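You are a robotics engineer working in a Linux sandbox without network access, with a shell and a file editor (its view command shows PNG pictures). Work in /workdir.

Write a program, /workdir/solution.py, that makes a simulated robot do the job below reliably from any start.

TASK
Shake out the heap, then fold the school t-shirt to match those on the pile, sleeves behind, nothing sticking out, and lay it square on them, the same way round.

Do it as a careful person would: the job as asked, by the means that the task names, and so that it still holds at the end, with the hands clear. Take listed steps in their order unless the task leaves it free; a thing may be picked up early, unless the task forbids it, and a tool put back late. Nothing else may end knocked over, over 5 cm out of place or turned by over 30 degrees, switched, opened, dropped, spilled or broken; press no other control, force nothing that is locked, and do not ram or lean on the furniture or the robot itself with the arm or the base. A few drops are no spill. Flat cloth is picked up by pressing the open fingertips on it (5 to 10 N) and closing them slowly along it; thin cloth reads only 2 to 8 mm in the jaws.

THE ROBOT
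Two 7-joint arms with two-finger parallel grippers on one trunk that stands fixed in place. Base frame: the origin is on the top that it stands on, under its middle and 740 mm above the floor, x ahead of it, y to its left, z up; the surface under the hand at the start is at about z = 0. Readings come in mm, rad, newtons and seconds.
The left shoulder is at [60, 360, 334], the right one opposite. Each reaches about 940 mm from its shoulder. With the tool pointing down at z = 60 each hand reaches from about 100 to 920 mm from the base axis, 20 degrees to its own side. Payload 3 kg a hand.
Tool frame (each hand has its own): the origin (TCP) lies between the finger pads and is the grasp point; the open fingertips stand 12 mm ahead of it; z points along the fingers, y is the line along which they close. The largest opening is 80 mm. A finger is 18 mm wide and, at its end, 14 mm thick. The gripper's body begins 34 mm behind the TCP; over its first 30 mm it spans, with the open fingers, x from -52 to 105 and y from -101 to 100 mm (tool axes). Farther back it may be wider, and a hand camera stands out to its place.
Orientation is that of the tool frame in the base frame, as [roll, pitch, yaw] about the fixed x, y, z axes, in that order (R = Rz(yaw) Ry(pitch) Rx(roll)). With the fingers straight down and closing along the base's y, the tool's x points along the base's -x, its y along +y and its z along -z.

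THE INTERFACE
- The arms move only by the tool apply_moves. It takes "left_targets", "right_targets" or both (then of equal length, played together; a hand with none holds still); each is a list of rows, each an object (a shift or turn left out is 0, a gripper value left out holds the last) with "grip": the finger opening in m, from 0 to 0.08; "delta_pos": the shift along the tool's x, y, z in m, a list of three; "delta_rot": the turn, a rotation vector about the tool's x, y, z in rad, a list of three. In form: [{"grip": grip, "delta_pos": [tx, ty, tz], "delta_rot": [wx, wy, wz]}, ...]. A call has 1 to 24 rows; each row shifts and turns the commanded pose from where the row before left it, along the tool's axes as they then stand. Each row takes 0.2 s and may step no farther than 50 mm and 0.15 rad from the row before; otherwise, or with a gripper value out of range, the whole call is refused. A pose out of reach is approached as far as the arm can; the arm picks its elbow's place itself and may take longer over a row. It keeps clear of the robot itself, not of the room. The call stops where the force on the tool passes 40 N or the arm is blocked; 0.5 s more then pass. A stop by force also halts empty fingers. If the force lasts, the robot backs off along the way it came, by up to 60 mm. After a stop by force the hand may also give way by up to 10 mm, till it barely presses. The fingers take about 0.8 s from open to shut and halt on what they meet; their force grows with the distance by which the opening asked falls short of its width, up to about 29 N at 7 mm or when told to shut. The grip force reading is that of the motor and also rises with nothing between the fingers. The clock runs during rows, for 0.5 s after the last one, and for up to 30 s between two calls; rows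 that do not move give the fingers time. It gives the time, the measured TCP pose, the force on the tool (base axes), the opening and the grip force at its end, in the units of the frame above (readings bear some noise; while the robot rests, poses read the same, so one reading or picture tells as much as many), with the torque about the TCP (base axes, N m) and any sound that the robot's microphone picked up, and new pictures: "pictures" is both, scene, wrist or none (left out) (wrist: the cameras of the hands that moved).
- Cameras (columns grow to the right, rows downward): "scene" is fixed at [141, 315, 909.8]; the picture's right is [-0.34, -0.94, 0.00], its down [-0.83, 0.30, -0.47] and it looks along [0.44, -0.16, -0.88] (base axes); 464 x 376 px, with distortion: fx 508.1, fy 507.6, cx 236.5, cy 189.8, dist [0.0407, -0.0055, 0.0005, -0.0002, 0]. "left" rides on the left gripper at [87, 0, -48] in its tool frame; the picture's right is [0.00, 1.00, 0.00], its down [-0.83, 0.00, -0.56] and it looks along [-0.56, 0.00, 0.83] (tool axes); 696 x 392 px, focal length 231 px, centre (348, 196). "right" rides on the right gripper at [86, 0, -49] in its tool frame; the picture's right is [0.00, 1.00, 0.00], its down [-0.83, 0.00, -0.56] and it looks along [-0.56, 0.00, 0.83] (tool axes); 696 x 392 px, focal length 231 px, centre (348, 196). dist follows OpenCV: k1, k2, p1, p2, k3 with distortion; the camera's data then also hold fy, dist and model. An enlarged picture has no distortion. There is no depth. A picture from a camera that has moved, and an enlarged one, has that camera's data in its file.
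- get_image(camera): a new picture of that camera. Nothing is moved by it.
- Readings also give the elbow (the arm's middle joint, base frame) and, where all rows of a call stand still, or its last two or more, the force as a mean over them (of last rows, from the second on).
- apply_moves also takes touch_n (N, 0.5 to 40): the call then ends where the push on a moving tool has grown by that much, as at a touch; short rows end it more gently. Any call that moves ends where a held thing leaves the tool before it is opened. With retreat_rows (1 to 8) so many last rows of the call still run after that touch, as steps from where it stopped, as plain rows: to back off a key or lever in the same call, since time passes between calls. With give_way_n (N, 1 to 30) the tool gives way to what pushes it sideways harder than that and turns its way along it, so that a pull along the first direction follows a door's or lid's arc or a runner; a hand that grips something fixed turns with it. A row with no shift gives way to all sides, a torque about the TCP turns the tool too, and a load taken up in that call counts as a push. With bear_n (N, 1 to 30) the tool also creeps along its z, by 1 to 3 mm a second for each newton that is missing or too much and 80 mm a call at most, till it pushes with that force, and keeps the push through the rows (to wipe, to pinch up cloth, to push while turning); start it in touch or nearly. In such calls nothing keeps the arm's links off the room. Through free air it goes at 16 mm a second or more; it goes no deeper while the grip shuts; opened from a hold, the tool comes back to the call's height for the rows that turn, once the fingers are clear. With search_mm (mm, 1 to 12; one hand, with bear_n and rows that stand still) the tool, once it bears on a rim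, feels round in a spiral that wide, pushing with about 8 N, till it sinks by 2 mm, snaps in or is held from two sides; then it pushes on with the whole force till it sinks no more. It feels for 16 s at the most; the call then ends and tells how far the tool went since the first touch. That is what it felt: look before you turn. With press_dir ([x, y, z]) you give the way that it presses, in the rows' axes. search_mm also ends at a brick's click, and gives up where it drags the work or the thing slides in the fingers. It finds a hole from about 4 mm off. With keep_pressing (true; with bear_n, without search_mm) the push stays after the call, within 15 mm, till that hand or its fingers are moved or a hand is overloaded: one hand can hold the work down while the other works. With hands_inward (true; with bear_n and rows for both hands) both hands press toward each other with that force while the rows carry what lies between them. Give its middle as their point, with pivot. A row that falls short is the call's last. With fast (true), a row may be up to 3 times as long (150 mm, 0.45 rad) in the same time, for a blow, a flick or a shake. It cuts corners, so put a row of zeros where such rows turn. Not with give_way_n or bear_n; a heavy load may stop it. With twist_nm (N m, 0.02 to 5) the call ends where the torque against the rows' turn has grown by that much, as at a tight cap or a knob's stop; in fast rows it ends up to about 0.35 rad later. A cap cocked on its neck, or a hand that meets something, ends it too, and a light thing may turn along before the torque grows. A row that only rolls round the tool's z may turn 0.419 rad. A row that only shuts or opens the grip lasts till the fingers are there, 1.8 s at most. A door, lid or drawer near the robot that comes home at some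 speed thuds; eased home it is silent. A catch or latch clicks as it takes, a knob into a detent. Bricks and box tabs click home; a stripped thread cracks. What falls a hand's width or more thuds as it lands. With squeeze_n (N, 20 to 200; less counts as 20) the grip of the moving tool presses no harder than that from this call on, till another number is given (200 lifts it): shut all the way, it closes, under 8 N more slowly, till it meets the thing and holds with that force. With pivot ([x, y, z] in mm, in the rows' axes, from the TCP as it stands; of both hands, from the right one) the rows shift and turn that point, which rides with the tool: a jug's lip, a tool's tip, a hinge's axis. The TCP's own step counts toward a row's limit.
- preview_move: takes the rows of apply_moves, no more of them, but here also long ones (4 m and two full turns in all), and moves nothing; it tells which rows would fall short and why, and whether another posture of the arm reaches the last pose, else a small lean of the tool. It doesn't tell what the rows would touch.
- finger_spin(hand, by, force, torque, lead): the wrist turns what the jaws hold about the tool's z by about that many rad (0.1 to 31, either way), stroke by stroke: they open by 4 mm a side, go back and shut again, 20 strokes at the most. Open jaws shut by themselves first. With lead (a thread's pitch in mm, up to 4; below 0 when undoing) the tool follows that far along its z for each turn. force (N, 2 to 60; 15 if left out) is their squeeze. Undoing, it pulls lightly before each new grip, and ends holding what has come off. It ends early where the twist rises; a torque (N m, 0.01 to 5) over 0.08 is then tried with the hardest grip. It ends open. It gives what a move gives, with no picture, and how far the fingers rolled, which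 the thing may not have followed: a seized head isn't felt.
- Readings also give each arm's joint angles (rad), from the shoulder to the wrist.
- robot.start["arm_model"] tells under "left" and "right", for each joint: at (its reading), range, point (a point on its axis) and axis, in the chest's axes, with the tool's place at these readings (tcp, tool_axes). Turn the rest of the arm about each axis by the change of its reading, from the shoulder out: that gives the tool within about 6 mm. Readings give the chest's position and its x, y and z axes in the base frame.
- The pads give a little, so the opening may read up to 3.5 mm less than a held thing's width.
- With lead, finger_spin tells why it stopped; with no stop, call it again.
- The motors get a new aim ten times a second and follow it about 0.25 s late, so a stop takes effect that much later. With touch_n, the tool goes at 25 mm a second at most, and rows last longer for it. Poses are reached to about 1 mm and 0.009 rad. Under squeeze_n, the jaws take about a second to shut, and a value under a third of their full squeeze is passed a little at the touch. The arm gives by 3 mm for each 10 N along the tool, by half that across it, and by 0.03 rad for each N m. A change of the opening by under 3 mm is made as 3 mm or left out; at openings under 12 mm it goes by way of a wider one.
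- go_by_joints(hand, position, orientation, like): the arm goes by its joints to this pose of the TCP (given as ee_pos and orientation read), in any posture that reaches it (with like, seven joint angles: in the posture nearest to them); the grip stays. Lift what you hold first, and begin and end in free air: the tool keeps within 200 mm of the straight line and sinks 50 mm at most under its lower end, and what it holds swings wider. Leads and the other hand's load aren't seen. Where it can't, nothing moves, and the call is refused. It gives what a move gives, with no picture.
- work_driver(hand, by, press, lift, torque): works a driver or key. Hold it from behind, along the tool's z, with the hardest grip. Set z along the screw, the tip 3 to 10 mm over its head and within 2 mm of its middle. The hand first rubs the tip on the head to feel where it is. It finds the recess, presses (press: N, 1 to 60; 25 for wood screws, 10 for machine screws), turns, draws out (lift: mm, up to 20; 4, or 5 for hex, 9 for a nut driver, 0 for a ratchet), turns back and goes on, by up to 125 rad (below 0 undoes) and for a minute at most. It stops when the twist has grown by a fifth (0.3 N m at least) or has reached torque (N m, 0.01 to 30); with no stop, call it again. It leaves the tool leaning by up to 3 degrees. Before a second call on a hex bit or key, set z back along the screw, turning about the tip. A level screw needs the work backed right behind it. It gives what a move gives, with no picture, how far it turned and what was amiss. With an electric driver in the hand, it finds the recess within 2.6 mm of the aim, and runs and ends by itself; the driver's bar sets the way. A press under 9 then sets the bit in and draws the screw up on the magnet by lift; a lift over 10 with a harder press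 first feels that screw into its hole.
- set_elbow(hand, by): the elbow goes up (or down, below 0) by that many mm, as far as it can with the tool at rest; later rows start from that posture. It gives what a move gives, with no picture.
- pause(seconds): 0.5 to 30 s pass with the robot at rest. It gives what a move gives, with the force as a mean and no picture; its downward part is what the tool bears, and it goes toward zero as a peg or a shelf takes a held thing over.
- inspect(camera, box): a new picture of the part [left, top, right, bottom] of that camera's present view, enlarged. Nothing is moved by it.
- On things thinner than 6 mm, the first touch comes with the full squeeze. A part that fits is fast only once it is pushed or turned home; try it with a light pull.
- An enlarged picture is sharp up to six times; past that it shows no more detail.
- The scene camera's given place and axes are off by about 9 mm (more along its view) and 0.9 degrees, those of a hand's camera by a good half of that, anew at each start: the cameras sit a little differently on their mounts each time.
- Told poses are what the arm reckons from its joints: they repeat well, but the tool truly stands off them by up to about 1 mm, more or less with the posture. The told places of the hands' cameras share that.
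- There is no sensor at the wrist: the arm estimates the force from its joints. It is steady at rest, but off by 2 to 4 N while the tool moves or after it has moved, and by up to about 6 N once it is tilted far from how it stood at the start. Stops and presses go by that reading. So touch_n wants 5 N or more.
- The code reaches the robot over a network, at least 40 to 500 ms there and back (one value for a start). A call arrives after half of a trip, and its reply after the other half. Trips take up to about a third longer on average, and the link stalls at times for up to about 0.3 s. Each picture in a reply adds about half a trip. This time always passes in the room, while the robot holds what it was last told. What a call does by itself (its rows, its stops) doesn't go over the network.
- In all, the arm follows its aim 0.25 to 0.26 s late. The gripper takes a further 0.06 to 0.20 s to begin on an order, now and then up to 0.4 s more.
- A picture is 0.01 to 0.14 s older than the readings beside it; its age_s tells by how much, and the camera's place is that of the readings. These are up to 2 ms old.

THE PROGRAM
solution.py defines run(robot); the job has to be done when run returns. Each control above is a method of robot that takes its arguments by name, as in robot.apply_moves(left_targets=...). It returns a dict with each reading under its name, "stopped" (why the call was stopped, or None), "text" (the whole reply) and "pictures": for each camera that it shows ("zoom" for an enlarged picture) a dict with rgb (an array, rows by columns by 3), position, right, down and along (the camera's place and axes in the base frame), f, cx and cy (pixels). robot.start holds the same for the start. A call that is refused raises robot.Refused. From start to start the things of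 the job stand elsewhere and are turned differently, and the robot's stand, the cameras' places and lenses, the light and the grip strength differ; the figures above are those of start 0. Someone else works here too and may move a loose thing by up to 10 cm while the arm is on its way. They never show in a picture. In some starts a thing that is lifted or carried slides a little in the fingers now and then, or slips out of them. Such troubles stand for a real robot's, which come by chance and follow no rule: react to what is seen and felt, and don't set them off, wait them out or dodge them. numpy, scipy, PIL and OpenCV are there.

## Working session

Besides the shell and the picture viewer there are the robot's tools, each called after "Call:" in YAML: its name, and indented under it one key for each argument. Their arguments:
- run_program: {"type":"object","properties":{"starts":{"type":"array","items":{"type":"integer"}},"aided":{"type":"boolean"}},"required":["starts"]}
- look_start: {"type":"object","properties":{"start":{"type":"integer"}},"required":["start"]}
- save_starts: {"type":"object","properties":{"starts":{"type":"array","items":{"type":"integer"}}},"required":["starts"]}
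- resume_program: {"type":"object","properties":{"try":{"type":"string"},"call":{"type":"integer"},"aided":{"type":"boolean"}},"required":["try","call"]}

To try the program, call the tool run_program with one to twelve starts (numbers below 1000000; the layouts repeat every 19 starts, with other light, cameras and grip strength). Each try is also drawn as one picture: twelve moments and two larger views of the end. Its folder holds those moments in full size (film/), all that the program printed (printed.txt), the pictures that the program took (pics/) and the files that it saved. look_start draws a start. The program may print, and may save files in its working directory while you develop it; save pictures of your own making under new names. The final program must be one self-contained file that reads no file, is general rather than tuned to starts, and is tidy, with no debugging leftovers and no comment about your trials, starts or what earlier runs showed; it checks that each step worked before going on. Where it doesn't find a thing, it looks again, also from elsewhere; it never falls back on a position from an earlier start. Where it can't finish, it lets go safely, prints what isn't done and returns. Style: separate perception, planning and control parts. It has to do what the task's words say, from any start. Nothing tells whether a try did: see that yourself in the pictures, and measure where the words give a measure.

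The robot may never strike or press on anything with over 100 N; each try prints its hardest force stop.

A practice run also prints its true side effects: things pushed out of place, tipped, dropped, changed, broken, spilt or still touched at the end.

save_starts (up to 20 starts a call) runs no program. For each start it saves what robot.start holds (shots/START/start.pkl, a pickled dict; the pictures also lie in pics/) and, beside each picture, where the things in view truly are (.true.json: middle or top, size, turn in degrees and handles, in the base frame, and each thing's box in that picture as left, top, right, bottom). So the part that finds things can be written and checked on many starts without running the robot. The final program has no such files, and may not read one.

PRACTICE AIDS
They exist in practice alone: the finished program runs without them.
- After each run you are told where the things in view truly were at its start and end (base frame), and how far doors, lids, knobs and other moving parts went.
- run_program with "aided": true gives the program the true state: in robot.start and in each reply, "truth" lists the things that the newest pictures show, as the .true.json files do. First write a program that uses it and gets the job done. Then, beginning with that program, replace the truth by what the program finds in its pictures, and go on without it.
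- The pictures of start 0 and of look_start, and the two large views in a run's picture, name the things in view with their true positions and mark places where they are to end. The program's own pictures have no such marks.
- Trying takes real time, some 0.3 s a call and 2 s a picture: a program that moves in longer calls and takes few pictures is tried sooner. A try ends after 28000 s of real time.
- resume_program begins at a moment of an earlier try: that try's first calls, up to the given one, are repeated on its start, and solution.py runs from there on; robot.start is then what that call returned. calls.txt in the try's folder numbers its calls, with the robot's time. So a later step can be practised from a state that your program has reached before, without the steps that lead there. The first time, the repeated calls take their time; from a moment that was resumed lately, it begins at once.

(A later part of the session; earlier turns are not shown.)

```bash
cd /workdir; wc -l src/*.py; cat src/a_base.py src/d_arm.py
```

```text
   79 src/a_base.py
  222 src/b_see.py
  216 src/c_read.py
  277 src/d_arm.py
  204 src/e_plan.py
  177 src/f_fold.py
  219 src/g_control.py
  342 src/h_job.py
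 1736 total
"""Shake out a t-shirt, fold it like those on the pile and lay it on them.

Lengths are in mm and angles in rad, in the robot's base frame. The file has
five parts: geometry, perception, planning, control and the job itself.
"""
import contextlib
import functools
import itertools
from dataclasses import dataclass, replace

import cv2
import numpy as np
from scipy import ndimage, optimize, signal, stats
from scipy.spatial.transform import Rotation

HANDS = ("left", "right")


class Trouble(Exception):
    """A step did not work; the job looks again and goes on from what it sees."""


# ------------------------------------------------------------------ geometry

def unit(angle):
    return np.stack([np.cos(angle), np.sin(angle)], -1)


def heading(vector):
    vector = np.asarray(vector)
    return np.arctan2(vector[..., 1], vector[..., 0])


def wrap(angle, about=0.0, period=2 * np.pi):
    return (angle - about + period / 2) % period - period / 2 + about


def norm(vector):
    return np.linalg.norm(vector, axis=-1)


@dataclass
class Frame:
    """A place and a heading on the table; local points are (ahead, left)."""
    origin: np.ndarray
    angle: float

    @property
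    def axes(self):
        return unit(self.angle + np.array([0, np.pi / 2]))

    def world(self, points):
        return self.origin + np.asarray(points, float) @ self.axes

    def local(self, points):
        return (np.asarray(points, float) - self.origin) @ self.axes.T


@dataclass
class Box:
    """A rectangle on the table, centred on its frame."""
    frame: Frame
    size: np.ndarray

    def corners(self):
        return self.frame.world(np.array([[1, 1], [-1, 1], [-1, -1], [1, -1]]) * self.size / 2)

    def distance(self, points):
        """Distance from the outline, below zero inside."""
        over = np.abs(self.frame.local(points)) - self.size / 2
        return norm(np.maximum(over, 0)) + np.minimum(over.max(-1), 0)

    def grown(self, by):
        return Box(self.frame, self.size + 2 * by)

    @staticmethod
    def between(frame, low, high):
        low, high = np.asarray(low, float), np.asarray(high, float)
        return Box(Frame(frame.world((low + high) / 2), frame.angle), high - low)


# ------------------------------------------------------------------ planning
# A hand's pose is [x, y, z, yaw, lean, sway]. At yaw 0 the fingers close along y and the camera is on
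# the near side; a lean above 0 tips the fingers toward the arm's own foot, a sway above 0 to its left.

TOUCH = 15.0        # height of the tool point with the fingertips on flat cloth
HOVER = 75.0        # how far above its grip a hand waits
CRUISE = 170.0      # height from which an empty hand passes over the cloth and the pile
CLEAR = 370.0       # and over whatever stands beside the table
# Room is left for furniture at the table's rim and for things on it: how far they reach over the rim, and how high.
SURROUNDS = ((22.0, 170.0), (-45.0, 340.0))
TRUNK_RADIUS, FOOT_RADIUS = 40.0, 95.0
HAND_BALLS = np.array([[0, 0, -12, 25], [0, 0, -78, 48], [0, 62, -72, 42], [0, -62, -72, 42],
                       [72, 0, -66, 38], [0, 0, -140, 50]], float)
# Along a forearm, which bows out to its left: the share of the way to the elbow, the bow and the radius.
FOREARM_BALLS = np.array([[0, 0, 62], [0, 62, 66], [0.25, 62, 66], [0.25, 10, 52], [0.5, 35, 72], [0.75, 0, 70], [1, 0, 85]])
HAND_CORNERS = np.array([[x, y, -36] for x in (-32, 32) for y in (-101, -50, 50, 101)]
                        + [[105, 25, -34], [105, -25, -34], [-52, 0, -34]], float)
FINGERTIPS = np.array([[9, 33, 12], [-9, 33, 12], [9, -33, 12], [-9, -33, 12]], float)
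BOARD_RIM = 28.0    # the board under the pile shows by this much


def pose(point, z, yaw, lean=0.0):
    return np.array([point[0], point[1], z, yaw, lean, 0.0], float)


def shifted(key, shift=(0.0, 0.0), up=0.0, turn=0.0):
    return key + np.r_[shift, up, turn, 0, 0]


def at_height(key, z):
    return shifted(key, up=z - key[2])


def fill_in(keys, parts=3):
    """A list of poses with more poses between its neighbours."""
    keys = np.asarray(keys)
    steps = np.arange(parts)[:, None] / parts
    between = keys[..., :-1, None, :] * (1 - steps) + keys[..., 1:, None, :] * steps
    return np.concatenate([between.reshape(*keys.shape[:-2], -1, 6), keys[..., -1:, :]], -2)


class Arm:
    """An arm held in the upright plane through its tool point."""

    def __init__(self, start, hand):
        model = start["arm_model"][hand]
        axes, chest = np.array(start["chest axes"]), np.array(start["chest position"])
        point, axis = np.array(model["point"]) @ axes + chest, np.array(model["axis"]) @ axes
        upper, fore = point[3] - point[1], point[4] - point[3]
        to_tool = np.array(model["tcp"]) @ axes + chest - point[4]
        self.shoulder = point[0]
        self.upper, self.fore = norm(upper), norm(fore)
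        self.cranks = np.arccos([abs(upper @ axis[2]) / self.upper, abs(fore @ axis[4]) / self.fore])
        self.length = abs(to_tool @ axis[6])
        self.offset = np.sqrt(to_tool @ to_tool - self.length ** 2)
        self.sense = np.sign(axis[0, 2])
        self.low, self.high = np.array(model["range"]).T

    def azimuth(self, points):
        return heading(np.asarray(points)[..., :2] - self.shoulder[:2])

    def radius(self, points):
        return norm(np.asarray(points)[..., :2] - self.shoulder[:2])

    def at(self, azimuth, radius, z, lean=0.0):
        return pose(self.shoulder[:2] + radius * unit(azimuth), z, azimuth, lean)

    def tipped(self, key, toward):
        """The pose with the fingers tipped toward a level vector, by its length in rad."""
        ahead, left = Frame(np.zeros(2), self.azimuth(key)).local(toward)
        return key + [0, 0, 0, 0, -ahead, left]

    def wrist(self, poses, extra=0.0):
        """The wrist's azimuth, and how far it stands out from the shoulder and above it, with an extra lean."""
        lean, sway = poses[..., 4] + extra, poses[..., 5]
        length = self.length * np.cos(sway)
        ahead, left = self.radius(poses) + length * np.sin(lean), -self.length * np.sin(sway)
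        return (self.azimuth(poses) + np.arctan2(left, ahead), np.hypot(ahead, left) - self.offset * np.cos(lean),
                poses[..., 2] - self.shoulder[2] + length * np.cos(lean) + self.offset * np.sin(lean))

    def eased(self, poses):
        """The poses, leaned just as much more as the arm needs to reach them with ease."""
        poses = np.array(poses, float)
        extra = np.arange(70) // 2 * 0.03 * (-1) ** np.arange(70)
        _, out, up = self.wrist(poses[..., None, :], extra)
        span = np.hypot(out, up)
        easy = (span > np.interp(poses[..., 2:3], [25, 100], [216, 232])) & (span < 695) & (out > 150)
        poses[..., 4] += extra[easy.argmax(-1)]
        return poses

    def rotation(self, poses):
        azimuth, flat = self.azimuth(poses).reshape(-1, 1), poses.reshape(-1, 6)
        turns = Rotation.from_euler("ZYX", np.c_[azimuth, flat[:, 4:]]) * Rotation.from_euler("z", flat[:, 3:4] - azimuth)
        return (turns.as_matrix() * [-1, 1, -1]).reshape(*poses.shape[:-1], 3, 3)

    def pose_of(self, position, rotation):
        azimuth = self.azimuth(position)
        upright = Rotation.from_euler("z", -azimuth) * Rotation.from_matrix(rotation * [-1, 1, -1])
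        lean, sway, yaw = upright.as_euler("YXZ")
        return np.r_[position, wrap(azimuth + yaw), lean, sway]

    def joints(self, poses):
        azimuth, out, up = self.wrist(poses)
        span, a, b = np.hypot(out, up), self.upper, self.fore
        at_shoulder = np.arccos(np.clip((a * a + span ** 2 - b * b) / (2 * a * span), -1, 1))
        at_elbow = np.arccos(np.clip((a * a + b * b - span ** 2) / (2 * a * b), -1, 1))
        lift = np.arctan2(out, up) - at_shoulder - self.cranks[0]
        bend = self.cranks.sum() + np.pi - at_elbow
        roll = wrap(self.sense * (azimuth - poses[..., 3]), (self.low[6] + self.high[6]) / 2)
        zero = np.zeros_like(lift)
        return np.stack([self.sense * azimuth, lift, zero, bend, zero, np.pi - lift - bend + poses[..., 4], roll], -1)

    def reach_slack(self, poses):
        """How far the poses are from the limits of the arm, roughly in mm."""
        joints = self.joints(poses)
        span = np.hypot(*self.wrist(poses)[1:])
        turning = np.minimum(joints - self.low, self.high - joints)[..., [0, 1, 5, 6]].min(-1)
        return np.minimum(np.minimum(3 * (span - 210), 3 * (705 - span)), 150 * (turning - 0.08))

    def on_hand(self, poses, points):
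        return poses[..., None, :3] + np.einsum("...ij,kj->...ki", self.rotation(poses), points)

    def balls(self, poses):
        """Balls that cover the hand (first) and the arm: centres and radii."""
        azimuth, *reach = self.wrist(poses)
        radial = unit(azimuth)

        def in_plane(out, up):
            return self.shoulder + np.concatenate([out[..., None] * radial, up[..., None]], -1)

        slope = self.joints(poses)[..., 1] + self.cranks[0]
        elbow = in_plane(self.upper * np.sin(slope), self.upper * np.cos(slope))
        wrist = in_plane(*reach)
        flange = poses[..., :3] - self.length * self.rotation(poses)[..., 2]
        aside = np.cross([0, 0, 1], in_plane(np.ones_like(slope), 0 * slope) - self.shoulder)
        forearm = [wrist + share * (elbow - wrist) + bow * aside for share, bow, _ in FOREARM_BALLS]
        links = [flange, *forearm, (2 * elbow + self.shoulder) / 3, (elbow + 2 * self.shoulder) / 3]
        centres = np.concatenate([self.on_hand(poses, HAND_BALLS[:, :3]), np.stack(links, -2)], -2)
        return centres, np.r_[HAND_BALLS[:, 3], 48, FOREARM_BALLS[:, 2], 72, 72]


@dataclass
class Room:
    """What the arms and the cloth have to keep clear of."""
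    arms: dict
    table: Box = None
    pile: Box = None

    def feet(self):
        return [arm.shoulder[:2] for arm in self.arms.values()]

    def free(self, points):
        """How far points of the table are from its rim and from all that stands on it."""
        gaps = [-self.table.distance(points) - 15, self.pile.distance(points) - BOARD_RIM, norm(points) - TRUNK_RADIUS]
        return np.min(gaps + [norm(points - foot) - FOOT_RADIUS for foot in self.feet()], 0)

    def slack(self, hand, poses):
        """How much room one arm has to spare in these poses, the other arm aside."""
        arm = self.arms[hand]
        centres, radii = arm.balls(poses)
        gaps = [arm.reach_slack(poses), (norm(centres[..., :2]) - radii).min(-1) - TRUNK_RADIUS]
        for other in self.arms.values():
            count = len(HAND_BALLS) if other is arm else len(radii)
            away = centres[..., :count, :] - other.shoulder
            away[..., 2] = np.maximum(away[..., 2], 0)
            gaps.append((norm(away) - radii[:count]).min(-1) - FOOT_RADIUS)
        corners = arm.on_hand(poses, HAND_CORNERS)
        gaps.append(2 * (corners[..., 2].min(-1) - 20))
        if self.table is not None:
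            inside = -self.table.distance(centres[..., :2])
            for over, height in SURROUNDS:
                away = np.stack([inside - over, centres[..., 2] - height])
                gaps.append((np.hypot(*np.maximum(away, 0)) + np.minimum(away.max(0), 0) - radii).min(-1))
        if self.pile is not None:
            gaps.append(np.maximum(self.pile.distance(corners[..., :2]) - 12, 2 * (corners[..., 2] - PILE_TOP - 4)).min(-1))
            tips = arm.on_hand(poses, FINGERTIPS)
            gaps.append(np.maximum(self.pile.distance(tips[..., :2]) - BOARD_RIM, tips[..., 2] + 20 - PILE_TOP).min(-1))
        return np.min(gaps, 0)

    def gap(self, left, right, give=0.0):
        """The room between the two arms in these poses.

        All but the hands may overlap by the give, as the robot then swings its elbows aside.
        """
        (a, radii), (b, _) = self.arms["left"].balls(left), self.arms["right"].balls(right)
        links = np.arange(len(radii)) > len(HAND_BALLS)
        radii = radii + np.where(links, 10, 4)
        give = give * (links[:, None] | links)
        gaps = norm(a[..., :, None, :] - b[..., None, :, :]) - radii[:, None] - radii
        return np.maximum(gaps, (gaps + give) / (1 + give / 25)).min((-1, -2))

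    def path_slack(self, hand, paths):
        """The least slack along each path, given by its key poses; also the paths filled in."""
        arm = self.arms[hand]
        dense = arm.eased(fill_in(paths))
        slack = self.slack(hand, dense).min(-1)
        jumps = np.abs(np.diff(arm.joints(dense)[..., [0, 6]], axis=-2)).max((-1, -2)) > np.pi
        uneven = (np.abs(arm.rotation(dense)[..., 2, 1]) > 0.05) | (np.abs(dense[..., 4]) > 0.3)
        tipped = (uneven & (dense[..., 2] < TOUCH + 4)).any(-1)
        return np.where(jumps | tipped, np.minimum(slack, -50), slack), dense

    def leaned_apart(self, paths, lean):
        """The two hands' paths with the wrists leaning away from each other by so much more."""
        toward = lean * unit(heading(np.subtract(paths["right"], paths["left"])))
        return {hand: [arm.tipped(key, side * way) for key, way in zip(paths[hand], toward)]
                for (hand, arm), side in zip(self.arms.items(), (1, -1))}

    def parked(self, hand):
        arm = self.arms[hand]
        return arm.at(0.7 * np.sign(arm.shoulder[1]), 380, 420)

    def choose(self, options, enough=25.0, give=18.0, keep=7):
        """From each working hand's (cost, key poses) options, the best that can be done together.

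        Gives (merit, {hand: key poses}), or None. A hand without options stays parked.
        """
        count = len(next(iter(options.values()))[0][1])
        short = {}
        for hand in HANDS:
            costs, paths = map(np.array, zip(*options.get(hand, [(0.0, [self.parked(hand)] * count)])))
            slack, dense = self.path_slack(hand, paths)
            costs = costs + 60 * np.abs(dense[..., 4] * (dense[..., 2] < 24)).max(-1)
            best = [k for k in np.argsort(costs - np.minimum(slack, enough))[:40] if slack[k] > 0][:keep]
            if not best:
                return None
            short[hand] = costs[best], slack[best], dense[best], paths[best]
        (cost_l, slack_l, dense_l, _), (cost_r, slack_r, dense_r, _) = short["left"], short["right"]
        slack = np.minimum(self.gap(dense_l[:, None], dense_r[None], give).min(-1), np.minimum.outer(slack_l, slack_r))
        merit = np.where(slack > 0, np.minimum(slack, enough) - np.add.outer(cost_l, cost_r), -np.inf)
        if not np.isfinite(merit.max()):
            return None
        picks = dict(zip(HANDS, np.unravel_index(merit.argmax(), merit.shape)))
        return merit.max(), {hand: short[hand][3][picks[hand]] for hand in options}

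    def swing(self, hand, start, goal, height, count=7):
        """Key poses of an empty hand: up to a height, round its own foot, and down to the goal."""
        arm = self.arms[hand]
        ends = np.array([start, goal])
        if norm(start[:2] - goal[:2]) > 20:
            ends[:, 2] = np.maximum(ends[:, 2], height)
        polar = np.c_[arm.azimuth(ends), arm.radius(ends), ends[:, 2], ends[:, 4], arm.joints(ends)[:, 6]]
        steps = np.linspace(polar[0], polar[1], count)
        keys = np.array([arm.at(*step[:4]) for step in steps])
        keys[:, 3] -= arm.sense * steps[:, 4]
        lowered = [np.linspace(key, at_height(key, end[2]), 3)[1:] for key, end in ((keys[0], start), (keys[-1], goal))]
        return np.concatenate([lowered[0][::-1], keys, lowered[1]])

    def routes(self, start, goal, spare):
        """Ways for both empty hands from start to goal, with their slack, the simplest first."""
        park = {hand: self.parked(hand) for hand in HANDS}
        stops = [[]]
        for one, other in (HANDS, HANDS[::-1]):
            stops.append([{one: goal[one], other: start[other]}])
        for one, other in (HANDS, HANDS[::-1]):
            stops.append([{one: start[one], other: park[other]}, {one: goal[one], other: park[other]}])
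        for first, last in itertools.product(HANDS, HANDS):
            stops.append([{**start, first: park[first]}, park, {**goal, last: park[last]}])
        for between, height in itertools.product(stops, (CRUISE, CLEAR)):
            stations = [start, *between, goal]
            paths = {hand: np.concatenate([self.swing(hand, a[hand], b[hand], height) for a, b in zip(stations, stations[1:])])
                     for hand in HANDS}
            eased = {hand: self.arms[hand].eased(paths[hand]) for hand in HANDS}
            slacks = np.array([self.gap(eased["left"], eased["right"])] + [self.slack(h, eased[h]) for h in HANDS])
            yield (slacks.min(1) - np.minimum(slacks[:, [0, -1]].min(1) - 4, [spare, 8, 8])).min(), paths

    def route(self, start, goal, wary):
        tried = []
        for slack, paths in self.routes(start, goal, 80 if wary else 25):
            if slack > 0:
                return paths
            tried.append((slack, paths))
        slack, paths = max(tried, key=lambda pair: pair[0])
        if slack < -25:
            raise Trouble("no clear way for the arms")
        return paths
```

```bash
cd /workdir; cat src/e_plan.py src/f_fold.py
```

```text
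# An action gives each working hand its key poses: over the cloth, down on it, shut on it,
# the way that it carries the cloth, and last its two poses after letting go.

HANG_ONE = 570.0                        # height at which the shirt hangs free from one point
DROP_ENDS, DROP_SLEEVES, DROP_HEM, DROP_SHOULDERS = 385.0, 325.0, 425.0, 385.0     # how far it hangs down from two points
SWEET_SPOT = np.array([400.0, 0.0])     # where both hands work most easily
SIDES = (1, -1)                         # left and right


@dataclass
class Grip:
    """Where the fingers are to meet, and the heading in which the outer one scoops."""
    point: np.ndarray
    inward: float
    leeway: float = 0.8
    opening: float = 40.0
    height: float = TOUCH

    def starts(self):
        """The ways to take it, as (cost, first three key poses)."""
        offsets = np.linspace(-self.leeway, self.leeway, 2 * int(np.ceil(self.leeway / 0.27)) + 1)
        for offset, flip in itertools.product(offsets, (0, np.pi)):
            closing = self.inward + offset
            yaw, open_at = closing - np.pi / 2 + flip, self.point - unit(closing) * self.opening / 2
            yield 14 * abs(offset), [pose(open_at, self.height + HOVER, yaw), pose(open_at, self.height, yaw), pose(self.point, self.height, yaw)]


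def part(action, first, last=None):
    return {hand: keys[first:last] for hand, keys in action.items()}


def opening_for(keys):
    return 2 * norm(keys[2, :2] - keys[1, :2])


def edge_grip(point, direction, depth=26.0, **more):
    return Grip(point + depth * unit(direction), direction, **more)


def side_grip(frame, point, side, **more):
    """A grip straight in from the left or right edge of cloth that lies along a frame."""
    return edge_grip(frame.world(point), frame.angle - side * np.pi / 2, **more)


def risen(key):
    return shifted(key, up=HOVER)


def best_plan(plans):
    return max(filter(None, plans), key=lambda plan: plan[0], default=None)


def first_plan(plans):
    return next(filter(None, plans), None)


def places(room, footprint, angles, pinches=(), count=60):
    """Frames in which a footprint lies free and given (hand, point)s are in easy reach, best first."""
    ticks = np.arange(-300, 301, 15)
    shifts = np.stack(np.meshgrid(ticks, ticks), -1).reshape(-1, 2)
    found = []
    for cost, angle in angles:
        turned = Frame(np.zeros(2), angle)
        origins = SWEET_SPOT + shifts - turned.world(np.mean(footprint, 0))
        spare = room.free(origins[:, None] + turned.world(footprint)).min(-1)
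        for hand, point in pinches:
            points = origins + turned.world(point)
            spare = np.min([spare, room.arms[hand].radius(points) - 275, room.free(points) - 45,
                            -room.table.distance(points) - 75], 0)
        merit = np.minimum(spare, 25) - cost - 0.03 * norm(shifts)
        found += [(merit[k], Frame(origins[k], angle)) for k in np.argsort(-merit)[:150]]
    frames = []
    for _, frame in sorted(found, key=lambda pair: -pair[0]):
        if all(norm(frame.origin - f.origin) + 200 * abs(frame.angle - f.angle) > 22 for f in frames):
            frames.append(frame)
            yield frame
            if len(frames) == count:
                return


def around(angle, most=0.6):
    return [(25 * abs(offset), angle + offset) for offset in np.arange(-most, most + 0.01, 0.15)]


def plan_trail(room, grip, toward):
    """Lift the shirt by one point, so that it hangs out, and trail it down toward the left (+1) or right."""
    footprint = [(x, y) for x in (0, -130, -260, -390, -500) for y in (-85, 85)]
    plans = []
    for hand in HANDS:
        if not 275 < room.arms[hand].radius(grip.point) < 780:
            continue
        first, last = HANDS[::toward]
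        pinches = [(first, (0, 0)), (last, (-470, 80)), (last, (-470, -80))]
        for frame in places(room, footprint, around(toward * np.pi / 2), pinches, count=8):
            start, end = frame.world([-HANG_ONE + 20, 0]), frame.origin
            options = []
            for cost, keys in grip.starts():
                lifted = pose(grip.point, 480, keys[0][3]) if grip.height > PILE_TOP else pose((2 * grip.point + SWEET_SPOT) / 3, 300, keys[0][3])
                for yaw in wrap(frame.angle + np.arange(4) * np.pi / 2, keys[0][3]):
                    way = [lifted, pose((start + SWEET_SPOT) / 2, HANG_ONE, yaw), pose(start, HANG_ONE - 20, yaw), pose(end, 28, yaw)]
                    options.append((cost + 2 * abs(yaw - keys[0][3]), keys + way + [risen(way[-1])]))
            plans.append(room.choose({hand: options}))
            if plans[-1]:
                break
    return best_plan(plans)


def stroked(key, toward, by):
    """Key poses in which the opened fingers stroke on over a turned-up edge, to lay it down, and rise."""
    swept = shifted(key, by * unit(heading(toward)), 12)
    return [swept, risen(swept)]


def lay_keys(frame, across, yaw, drop, inset=0.0):
    """One hand's way from where the shirt hangs free to where it is laid; the lower end is dragged a little."""
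    keys = [pose(frame.world([x, across]), z, yaw) for x, z in ((-drop - 20, drop + 35), (-drop + 60, drop - 45), (-130, 145))]
    down, closing = pose(frame.world([0, across - np.sign(across) * inset]), 24, yaw), unit(yaw + np.pi / 2)
    return keys + [down] + stroked(down, closing * np.sign(closing @ (down[:2] - frame.world([-150, 0]))), 20)


def plan_hang(room, grips, frame, width, drop, inset=0.0):
    """Lift the shirt by two points, the first ending on the frame's left, and lay it in that frame."""
    span, middle = grips[0].point - grips[1].point, (grips[0].point + grips[1].point) / 2
    hang = frame.world([-0.7 * drop, 0])
    plans = []
    for hands in (HANDS, HANDS[::-1]):
        natural = -np.pi / 2 + np.pi * (hands != HANDS)
        first, last = wrap(heading(span) + natural), wrap(frame.angle + np.pi / 2 + natural)
        if max(abs(first), abs(last)) > 2.1:
            continue
        turn, options = last - first, {}
        for hand, grip, side in zip(hands, grips, SIDES):
            options[hand] = []
            for cost, keys in grip.starts():
                carried = keys[0][3] + turn
                for extra in [0.0] + [wrap(frame.angle + flip - carried) for flip in (0, np.pi)]:
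                    way = [pose(middle + (hang - middle) * t + side * unit(heading(span) + turn * t) * norm(span) / 2,
                                z, keys[0][3] + (turn + extra) * t)
                           for t, z in ((0, 110), (0.3, 270), (0.65, 400), (1, drop + 60))]
                    way += lay_keys(frame, side * width / 2, carried + extra, drop, inset)
                    options[hand].append((cost + 3 * abs(extra), keys + way))
        plan = room.choose(options)
        plans.append(plan and (plan[0] - 4 * abs(turn), plan[1]))
    return best_plan(plans)


def plan_spread(room, pairs, angle, drop):
    """Hang the shirt from one of these pairs of grips and lay it out along a heading; gives the action and its frame."""
    away = np.cos(angle) > 0
    footprint = [(x, side * y) for x, y in ((20, 235 if away else 185), (-150, 170), (-0.9 * drop, 165)) for side in SIDES]
    pinches = [(hand, (x, side * np.cos(angle) * y)) for x, y in ((-275, 140), (0, 225))[:1 + away] for hand, side in zip(HANDS, SIDES)]
    width = max(norm(pairs[0][0].point - pairs[0][1].point), 440)
    for frame in places(room, footprint, around(angle), pinches, count=14):
        plan = best_plan(plan_hang(room, pair, frame, width, drop, inset=0 if away else 50) for pair in pairs)
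        if plan:
            return *plan, frame, drop
    return None


def plan_lay(room, holding, frame, width, drop):
    """The way down for a shirt that hangs from both hands, as near to the frame as they can."""
    across = frame.local([holding[hand][:2] for hand in HANDS])[:, 1]
    sides = np.sign(across - across.mean())
    for back, inset, narrower in sorted(itertools.product((0, 15, 30, 60, 100), (0, 20, 40, 70), (0, 50, 150)), key=lambda c: 2 * c[0] + c[1] + c[2]):
        nearer = Frame(frame.world([-back, 0]), frame.angle)
        plan = room.choose({hand: [(0.0, [holding[hand]] + lay_keys(nearer, side * (width - narrower) / 2, holding[hand][3], drop, inset))]
                            for hand, side in zip(HANDS, sides)})
        if plan:
            return plan[1]
    raise Trouble("no room to lay the shirt down")


def plan_set_down(room, poses, holding):
    """Ways to lower what hangs from the hands, if possible over the free middle of the table."""
    held = np.mean([poses[hand] for hand in holding], 0)
    for share in (1.0, 0.7, 0.4) if held[2] > CRUISE else ():
        moved = {hand: shifted(here, share * (SWEET_SPOT + [0, 60] - held[:2])) for hand, here in poses.items()}
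        plan = room.choose({hand: [(0.0, [poses[hand], key, at_height(key, 45 if hand in holding else key[2])])] for hand, key in moved.items()})
        if plan:
            return plan[1]
    floors = {hand: 45 + PILE_TOP * (room.pile.distance(poses[hand][:2]) < 110) for hand in holding}
    return {hand: [at_height(poses[hand], min(poses[hand][2], floors[hand]))] for hand in holding}


def plan_look(room, point, height, hands):
    """A pose from which one hand's camera looks down on a point; the first of the hands that is near enough."""
    for hand in sorted(hands, key=lambda hand: max(room.arms[hand].radius(point), 640)):
        arm = room.arms[hand]
        for radius in np.arange(max(arm.radius(point) + 40, 300), 280, -20):
            key = arm.at(arm.azimuth(point), radius, height, 0.45)
            if arm.reach_slack(key) > 35 and room.choose({hand: [(0.0, [key, key])]}):
                return hand, key
    raise Trouble("no pose to look from")


def plan_sightings(room, hand, point):
    """Poses from which a hand's camera sees a point from different sides and heights."""
    arm = room.arms[hand]
    keys = [shifted(arm.at(arm.azimuth(point) + aside, arm.radius(point) + out, z, lean), turn=turn)
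            for aside, out, z, turn, lean in ((0.0, 90, 250, 0.0, 0.5), (0.45, 110, 390, -1.5, 0.0), (0.0, 60, 440, 0.0, 0.45),
                                              (-0.45, 110, 400, 1.4, 0.0), (0.0, 170, 420, 2.4, -0.2))]
    return [key for key in keys if room.choose({hand: [(0.0, [key, key])]})]


# The shirt is folded face down, hem away from the robot: first each side onto the back, then the collar end
# onto the hem, which turns the front up. That packet is hung from its open end and laid on the pile.

HEM_GRIP = 20.0         # how far from the hem the shirt is taken at its corners
SHOULDER_GRIP = 150.0   # how far from its middle the shirt is taken at its shoulders
HANDS_APART = 134.0     # how near the hands may come, side by side
SLEEVE_SWEEP = 0.0
BEND = 22.0             # the length of cloth that the last fold takes up
BITE = 40.0             # how much of each layer the fingers need to lift the packet
TILT = 0.22             # lets one finger reach the table while the other stands on the packet
APART = 0.13            # how far hands that work side by side lean away from each other


def plan_hang_near(room, grips, frame, drop):
    """Hang the shirt from two grips and lay it in a frame, or as near to that as the hands can."""
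    for ahead, left in ((0, 0), (-10, 0), (10, 0), (-10, 20), (-10, -20), (-25, 0)):
        near = Frame(frame.world([ahead, left]), frame.angle)
        plan = plan_hang(room, grips, near, norm(grips[0].point - grips[1].point), drop)
        if plan:
            return plan[0] - abs(ahead), plan[1], near
    return None


def plan_by_hem(room, shirt, face, place):
    """Hang the shirt from the corners of its hem and lay it out, face down if its face is known."""
    grips = [edge_grip(shirt.hem.world(shirt.corner(side)), shirt.hem.angle + np.pi + side * np.pi / 4, depth=30, leeway=np.pi / 4)
             for side in SIDES[::-face or int(np.sign(np.cos(shirt.hem.angle)))]]
    return plan_hang_near(room, grips, Frame(place.world([-HEM_GRIP, 0]), place.angle), DROP_HEM)


def plan_by_shoulders(room, neck, face, place, patch=None):
    """Hang the shirt from its shoulders and lay it out face down."""
    back = 0.45 * SHOULDER_GRIP - 19
    grips = []
    for side in SIDES[::face]:
        point = neck.world([back, side * SHOULDER_GRIP])
        grips.append(edge_grip(patch.nearest(point) if patch else point, neck.angle - side * 0.4, depth=24, leeway=1.08))
    return plan_hang_near(room, grips, Frame(place.world([back + 22 - FULL_LENGTH, 0]), place.angle + np.pi), DROP_SHOULDERS)


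def arc(key, end, rise, sweep, roundness=1.0):
    """Key poses that carry an edge over a fold, set it down at the end point and stroke on over it."""
    t, span = np.linspace(0, 1, 9)[1:], end - key[:3]
    shares = roundness * (1 - np.cos(np.pi * t)) / 2 + (1 - roundness) * t
    keys = [shifted(key, span[:2] * share, span[2] * share + rise * up) for share, up in zip(shares, np.sin(np.pi * t))]
    return keys + stroked(keys[-1], span, sweep)


def plan_side_fold(room, shirt, side, line):
    """Fold one side onto the back, so far from the shirt's axis, by a point near the hem and by the sleeve.

    Fingers that close along the edge gather in cloth from farther inside, so they have less far to go.
    A hand may lean, to keep clear of what lies beside the shirt.
    """
    hem, corner, sleeve = shirt.hem, shirt.corner(side), shirt.sleeve(side)
    back = HEM_GRIP - min(corner[0], 0)
    sleeve = [sleeve[0] + 8, side * shirt.reach(side, -sleeve[0] - 8)]
    at_hem = [(0.0, side_grip(hem, (-back, side * max(shirt.reach(side, back + 6), abs(corner[1]))), side, depth=24, leeway=0.5, opening=36))]
    at_sleeve = [(0.2 * (depth - 26), side_grip(hem, sleeve, side, depth=depth, leeway=np.pi / 2, opening=40))
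                 for depth in np.arange(26, max(abs(sleeve[1]) - 170, 27), 18)]
    plans = []
    for hands in (HANDS, HANDS[::-1]):
        options = {hand: [] for hand in hands}
        for hand, grips, pull in zip(hands, (at_hem, at_sleeve), (6.0, 0.0)):
            for extra, grip in grips:
                back, out = hem.local(grip.point)
                for cost, keys in grip.starts():
                    ahead = unit(keys[0][3])
                    along = abs(ahead @ hem.axes[1])
                    end = np.r_[hem.world([back + pull, 2 * side * line - out + side * 45 * along ** 2]), 25]
                    keys += arc(keys[2], end, 0.4 * norm(end[:2] - grip.point), 25.0 if pull + extra > 0 or along > 0.5 else SLEEVE_SWEEP)
                    options[hand] += [(cost + extra - 30 * abs(tip), [room.arms[hand].tipped(key, tip * ahead) for key in keys])
                                      for tip in (0.0, 0.2, -0.2)]
        plans.append(room.choose(options, 15))
    return best_plan(plans)


def side_by_side(left, right):
    """Two places across a strip, moved apart as far as the hands need."""
    return np.array([left, right]) + np.array(SIDES) * max(HANDS_APART - left + right, 0) / 2


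def plan_half_fold(room, strip, size):
    """Turn the collar end of the strip over onto the hem end, so that the packet gets this size.

    Where it would lie too near the table's rim to be picked up, the hands first rise high enough to drag the hem in.
    Their wrists lean apart, and away from the foot of an arm that stands near the shoulders.
    """
    hem = strip.hem
    fold = size[0] + 16 - strip.length
    across = side_by_side(*(side * min(strip.reach(side, strip.length - 55) - 16, 80.0) for side in SIDES))
    backs = [max(strip.end(y), 4 - strip.length) + 28 for y in across]
    aside = np.sign(hem.world([backs[0], 0])[1]) * hem.axes[1]
    packets = ((drag, Box(Frame(hem.world([fold - drag + size[0] / 2, 0]), hem.angle), size)) for drag in range(-24, 100, 12))
    needed = next((drag for drag, packet in packets if plan_lift(room, packet, size[0], strip.length)), None)
    for spare, lean in itertools.product((24, 12, 36, 0, 48) if needed is not None else (), (0, 0.12, 0.24)):
        drag = np.clip(needed + spare, 0, 100)
        options = {hand: [] for hand in HANDS}
        for (hand, arm), side, back, y in zip(room.arms.items(), SIDES, backs, across):
            start, end = hem.world([[back - drag, y], [2 * fold - back - drag, y]])
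            for cost, keys in Grip(hem.world([back, y]), hem.angle, leeway=0.27, opening=42, height=TOUCH + 3).starts():
                keys.append(shifted(keys[2], up=12 + 9.7 * drag ** (2 / 3)))
                leaning = [arm.tipped(key, lean * aside + TILT / 2 * hem.axes[0]) for key in keys]
                for sweep, tip in ((52, 0.0), (52, 0.25), (40, 0.25), (25, 0.25)):
                    way = arc(pose(start, 30, keys[2][3]), np.r_[end, 36], 0.42 * norm(end - start), sweep, 0.0)[2:]
                    way = [arm.tipped(key, [tip * share, -APART * side] @ hem.axes) for key, share in zip(way, np.clip(np.linspace(0, 1.4, 8), 0, 1))]
                    options[hand].append((cost + drag / 10 - sweep / 2 + 8 * tip + abs(spare - 24) / 2, leaning + way))
        plan = room.choose(options, 15, give=30)
        if plan:
            return *plan, drag, fold
    return None


def plan_lift(room, packet, top, length):
    """Take all layers of a packet at its open end and hang it over the pile; gives also how far it hangs down.

    Its upper half is so long, of a strip of this length.
    """
    frame, pile, half = packet.frame, room.pile.frame, packet.size[0] / 2
    opening = np.clip(2 * half + BITE - min(top - 10, length - BEND - top), 44, 78)
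    drop = 2 * half - opening + 6
    turn, high, options = wrap(pile.angle - frame.angle), PILE_TOP + drop + 55, {}
    for (hand, arm), side, y in zip(room.arms.items(), SIDES, side_by_side(*(side * (packet.size[1] / 2 - 22) for side in SIDES))):
        options[hand] = []
        for cost, keys in Grip(frame.world([half - opening, y]), frame.angle + np.pi, leeway=0, opening=opening, height=TOUCH + 8).starts():
            last = pose(pile.world([20, y]), high, keys[2][3] + turn)
            keys += [at_height(keys[2] + share * (last - keys[2]), z) for share, z in ((0.02, 70), (0.14, 160), (0.33, high))]
            for tilt, back in itertools.product((TILT, TILT / 2), (0, 0.3, 0.6)):
                options[hand].append((cost + 10 * back - 120 * tilt, [arm.tipped(key, [-tilt, -APART * side] @ frame.axes) for key in keys]
                                      + [arm.tipped(last, [-back, -APART * side] @ pile.axes)]))
    plan = room.choose(options, 15, give=40)
    return plan and (*plan, drop)


def folding_place(room, size):
    """The frame for the hem of the flat shirt that leaves the hands most room for all folds, even if it lands a little off."""
    def shirt_at(hem, ahead):
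        return Shirt(None, Frame(hem.world([ahead, 0]), hem.angle), FLAT_WIDTH)

    def rated(hem):
        merits = [plan[0] for plan in itertools.takewhile(bool, (planner(hem) for planner in planners))]
        if len(merits) == len(planners):
            return min(merits) + 0.1 * sum(merits) - 30 * abs(hem.angle) + min(room.free(hem.world(FLAT_SHIRT)).min(), 15), hem
        return None

    planners = [lambda hem: plan_side_fold(room, shirt_at(hem, 12), -1, size[1] / 2),
                lambda hem: plan_side_fold(room, shirt_at(hem, 0), 1, size[1] / 2),
                lambda hem: plan_by_shoulders(room, Frame(hem.world([40 - FULL_LENGTH, 0]), hem.angle), -1, hem)]
    pinches = [("left", (0, 135)), ("right", (0, -135)), ("left", (-400, 78)), ("right", (-400, -78))]
    spots = filter(None, map(rated, places(room, FLAT_SHIRT[::25], around(0.0, 0.3), pinches)))
    while batch := list(itertools.islice(spots, 8)):
        for _, hem in sorted(batch, key=lambda pair: -pair[0]):
            if plan_half_fold(room, shirt_at(hem, 8), size):
                return hem
    raise Trouble("no room on the table to lay the shirt out")


def plan_lay_on_pile(room, holding, length, drop):
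    """Ways to set the hanging packet's fold on the near end of the pile and lay it down from there, best first.

    Near the fold the hands tip their fingers toward it and toward each other, to make room for the arms.
    """
    pile, half, plans = room.pile.frame, length / 2, []
    across = pile.local([holding[hand][:2] for hand in HANDS])[:, 1]
    for short, tips in itertools.product((8, 22, 36), itertools.product((0.2, 0.4, 0.6), (0.0, 0.2, 0.4))):
        heel = short - half
        way = [(heel, drop + 48, 1.0), (heel, drop + 16, 1.0), (heel + 0.2 * drop, 0.88 * drop + 20, 1.0),
               (0.6 * drop - half, 0.63 * drop + 30, 0.7), (0.87 * drop - half, 0.34 * drop + 34, 0.3), (drop - half, 38, 0.0)]
        options = {hand: [] for hand in HANDS}
        for (hand, y, tip), back in itertools.product(zip(HANDS, across, tips), (0.0, 0.3, 0.6, 0.85)):
            keys = [room.arms[hand].tipped(pose(pile.world([x, y]), PILE_TOP + z, holding[hand][3]),
                                           [-back * share, -np.sign(y) * tip * max(share, 0.6)] @ pile.axes) for x, z, share in way]
            options[hand].append((short / 3 + 3 * back + 6 * tip, [holding[hand]] + keys + stroked(keys[-1], pile.axes[0], 52)))
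        plans.append(room.choose(options, 25, 60))
    return [{hand: keys[1:] for hand, keys in ways.items()} for _, ways in sorted(filter(None, plans), key=lambda plan: -plan[0])]
```

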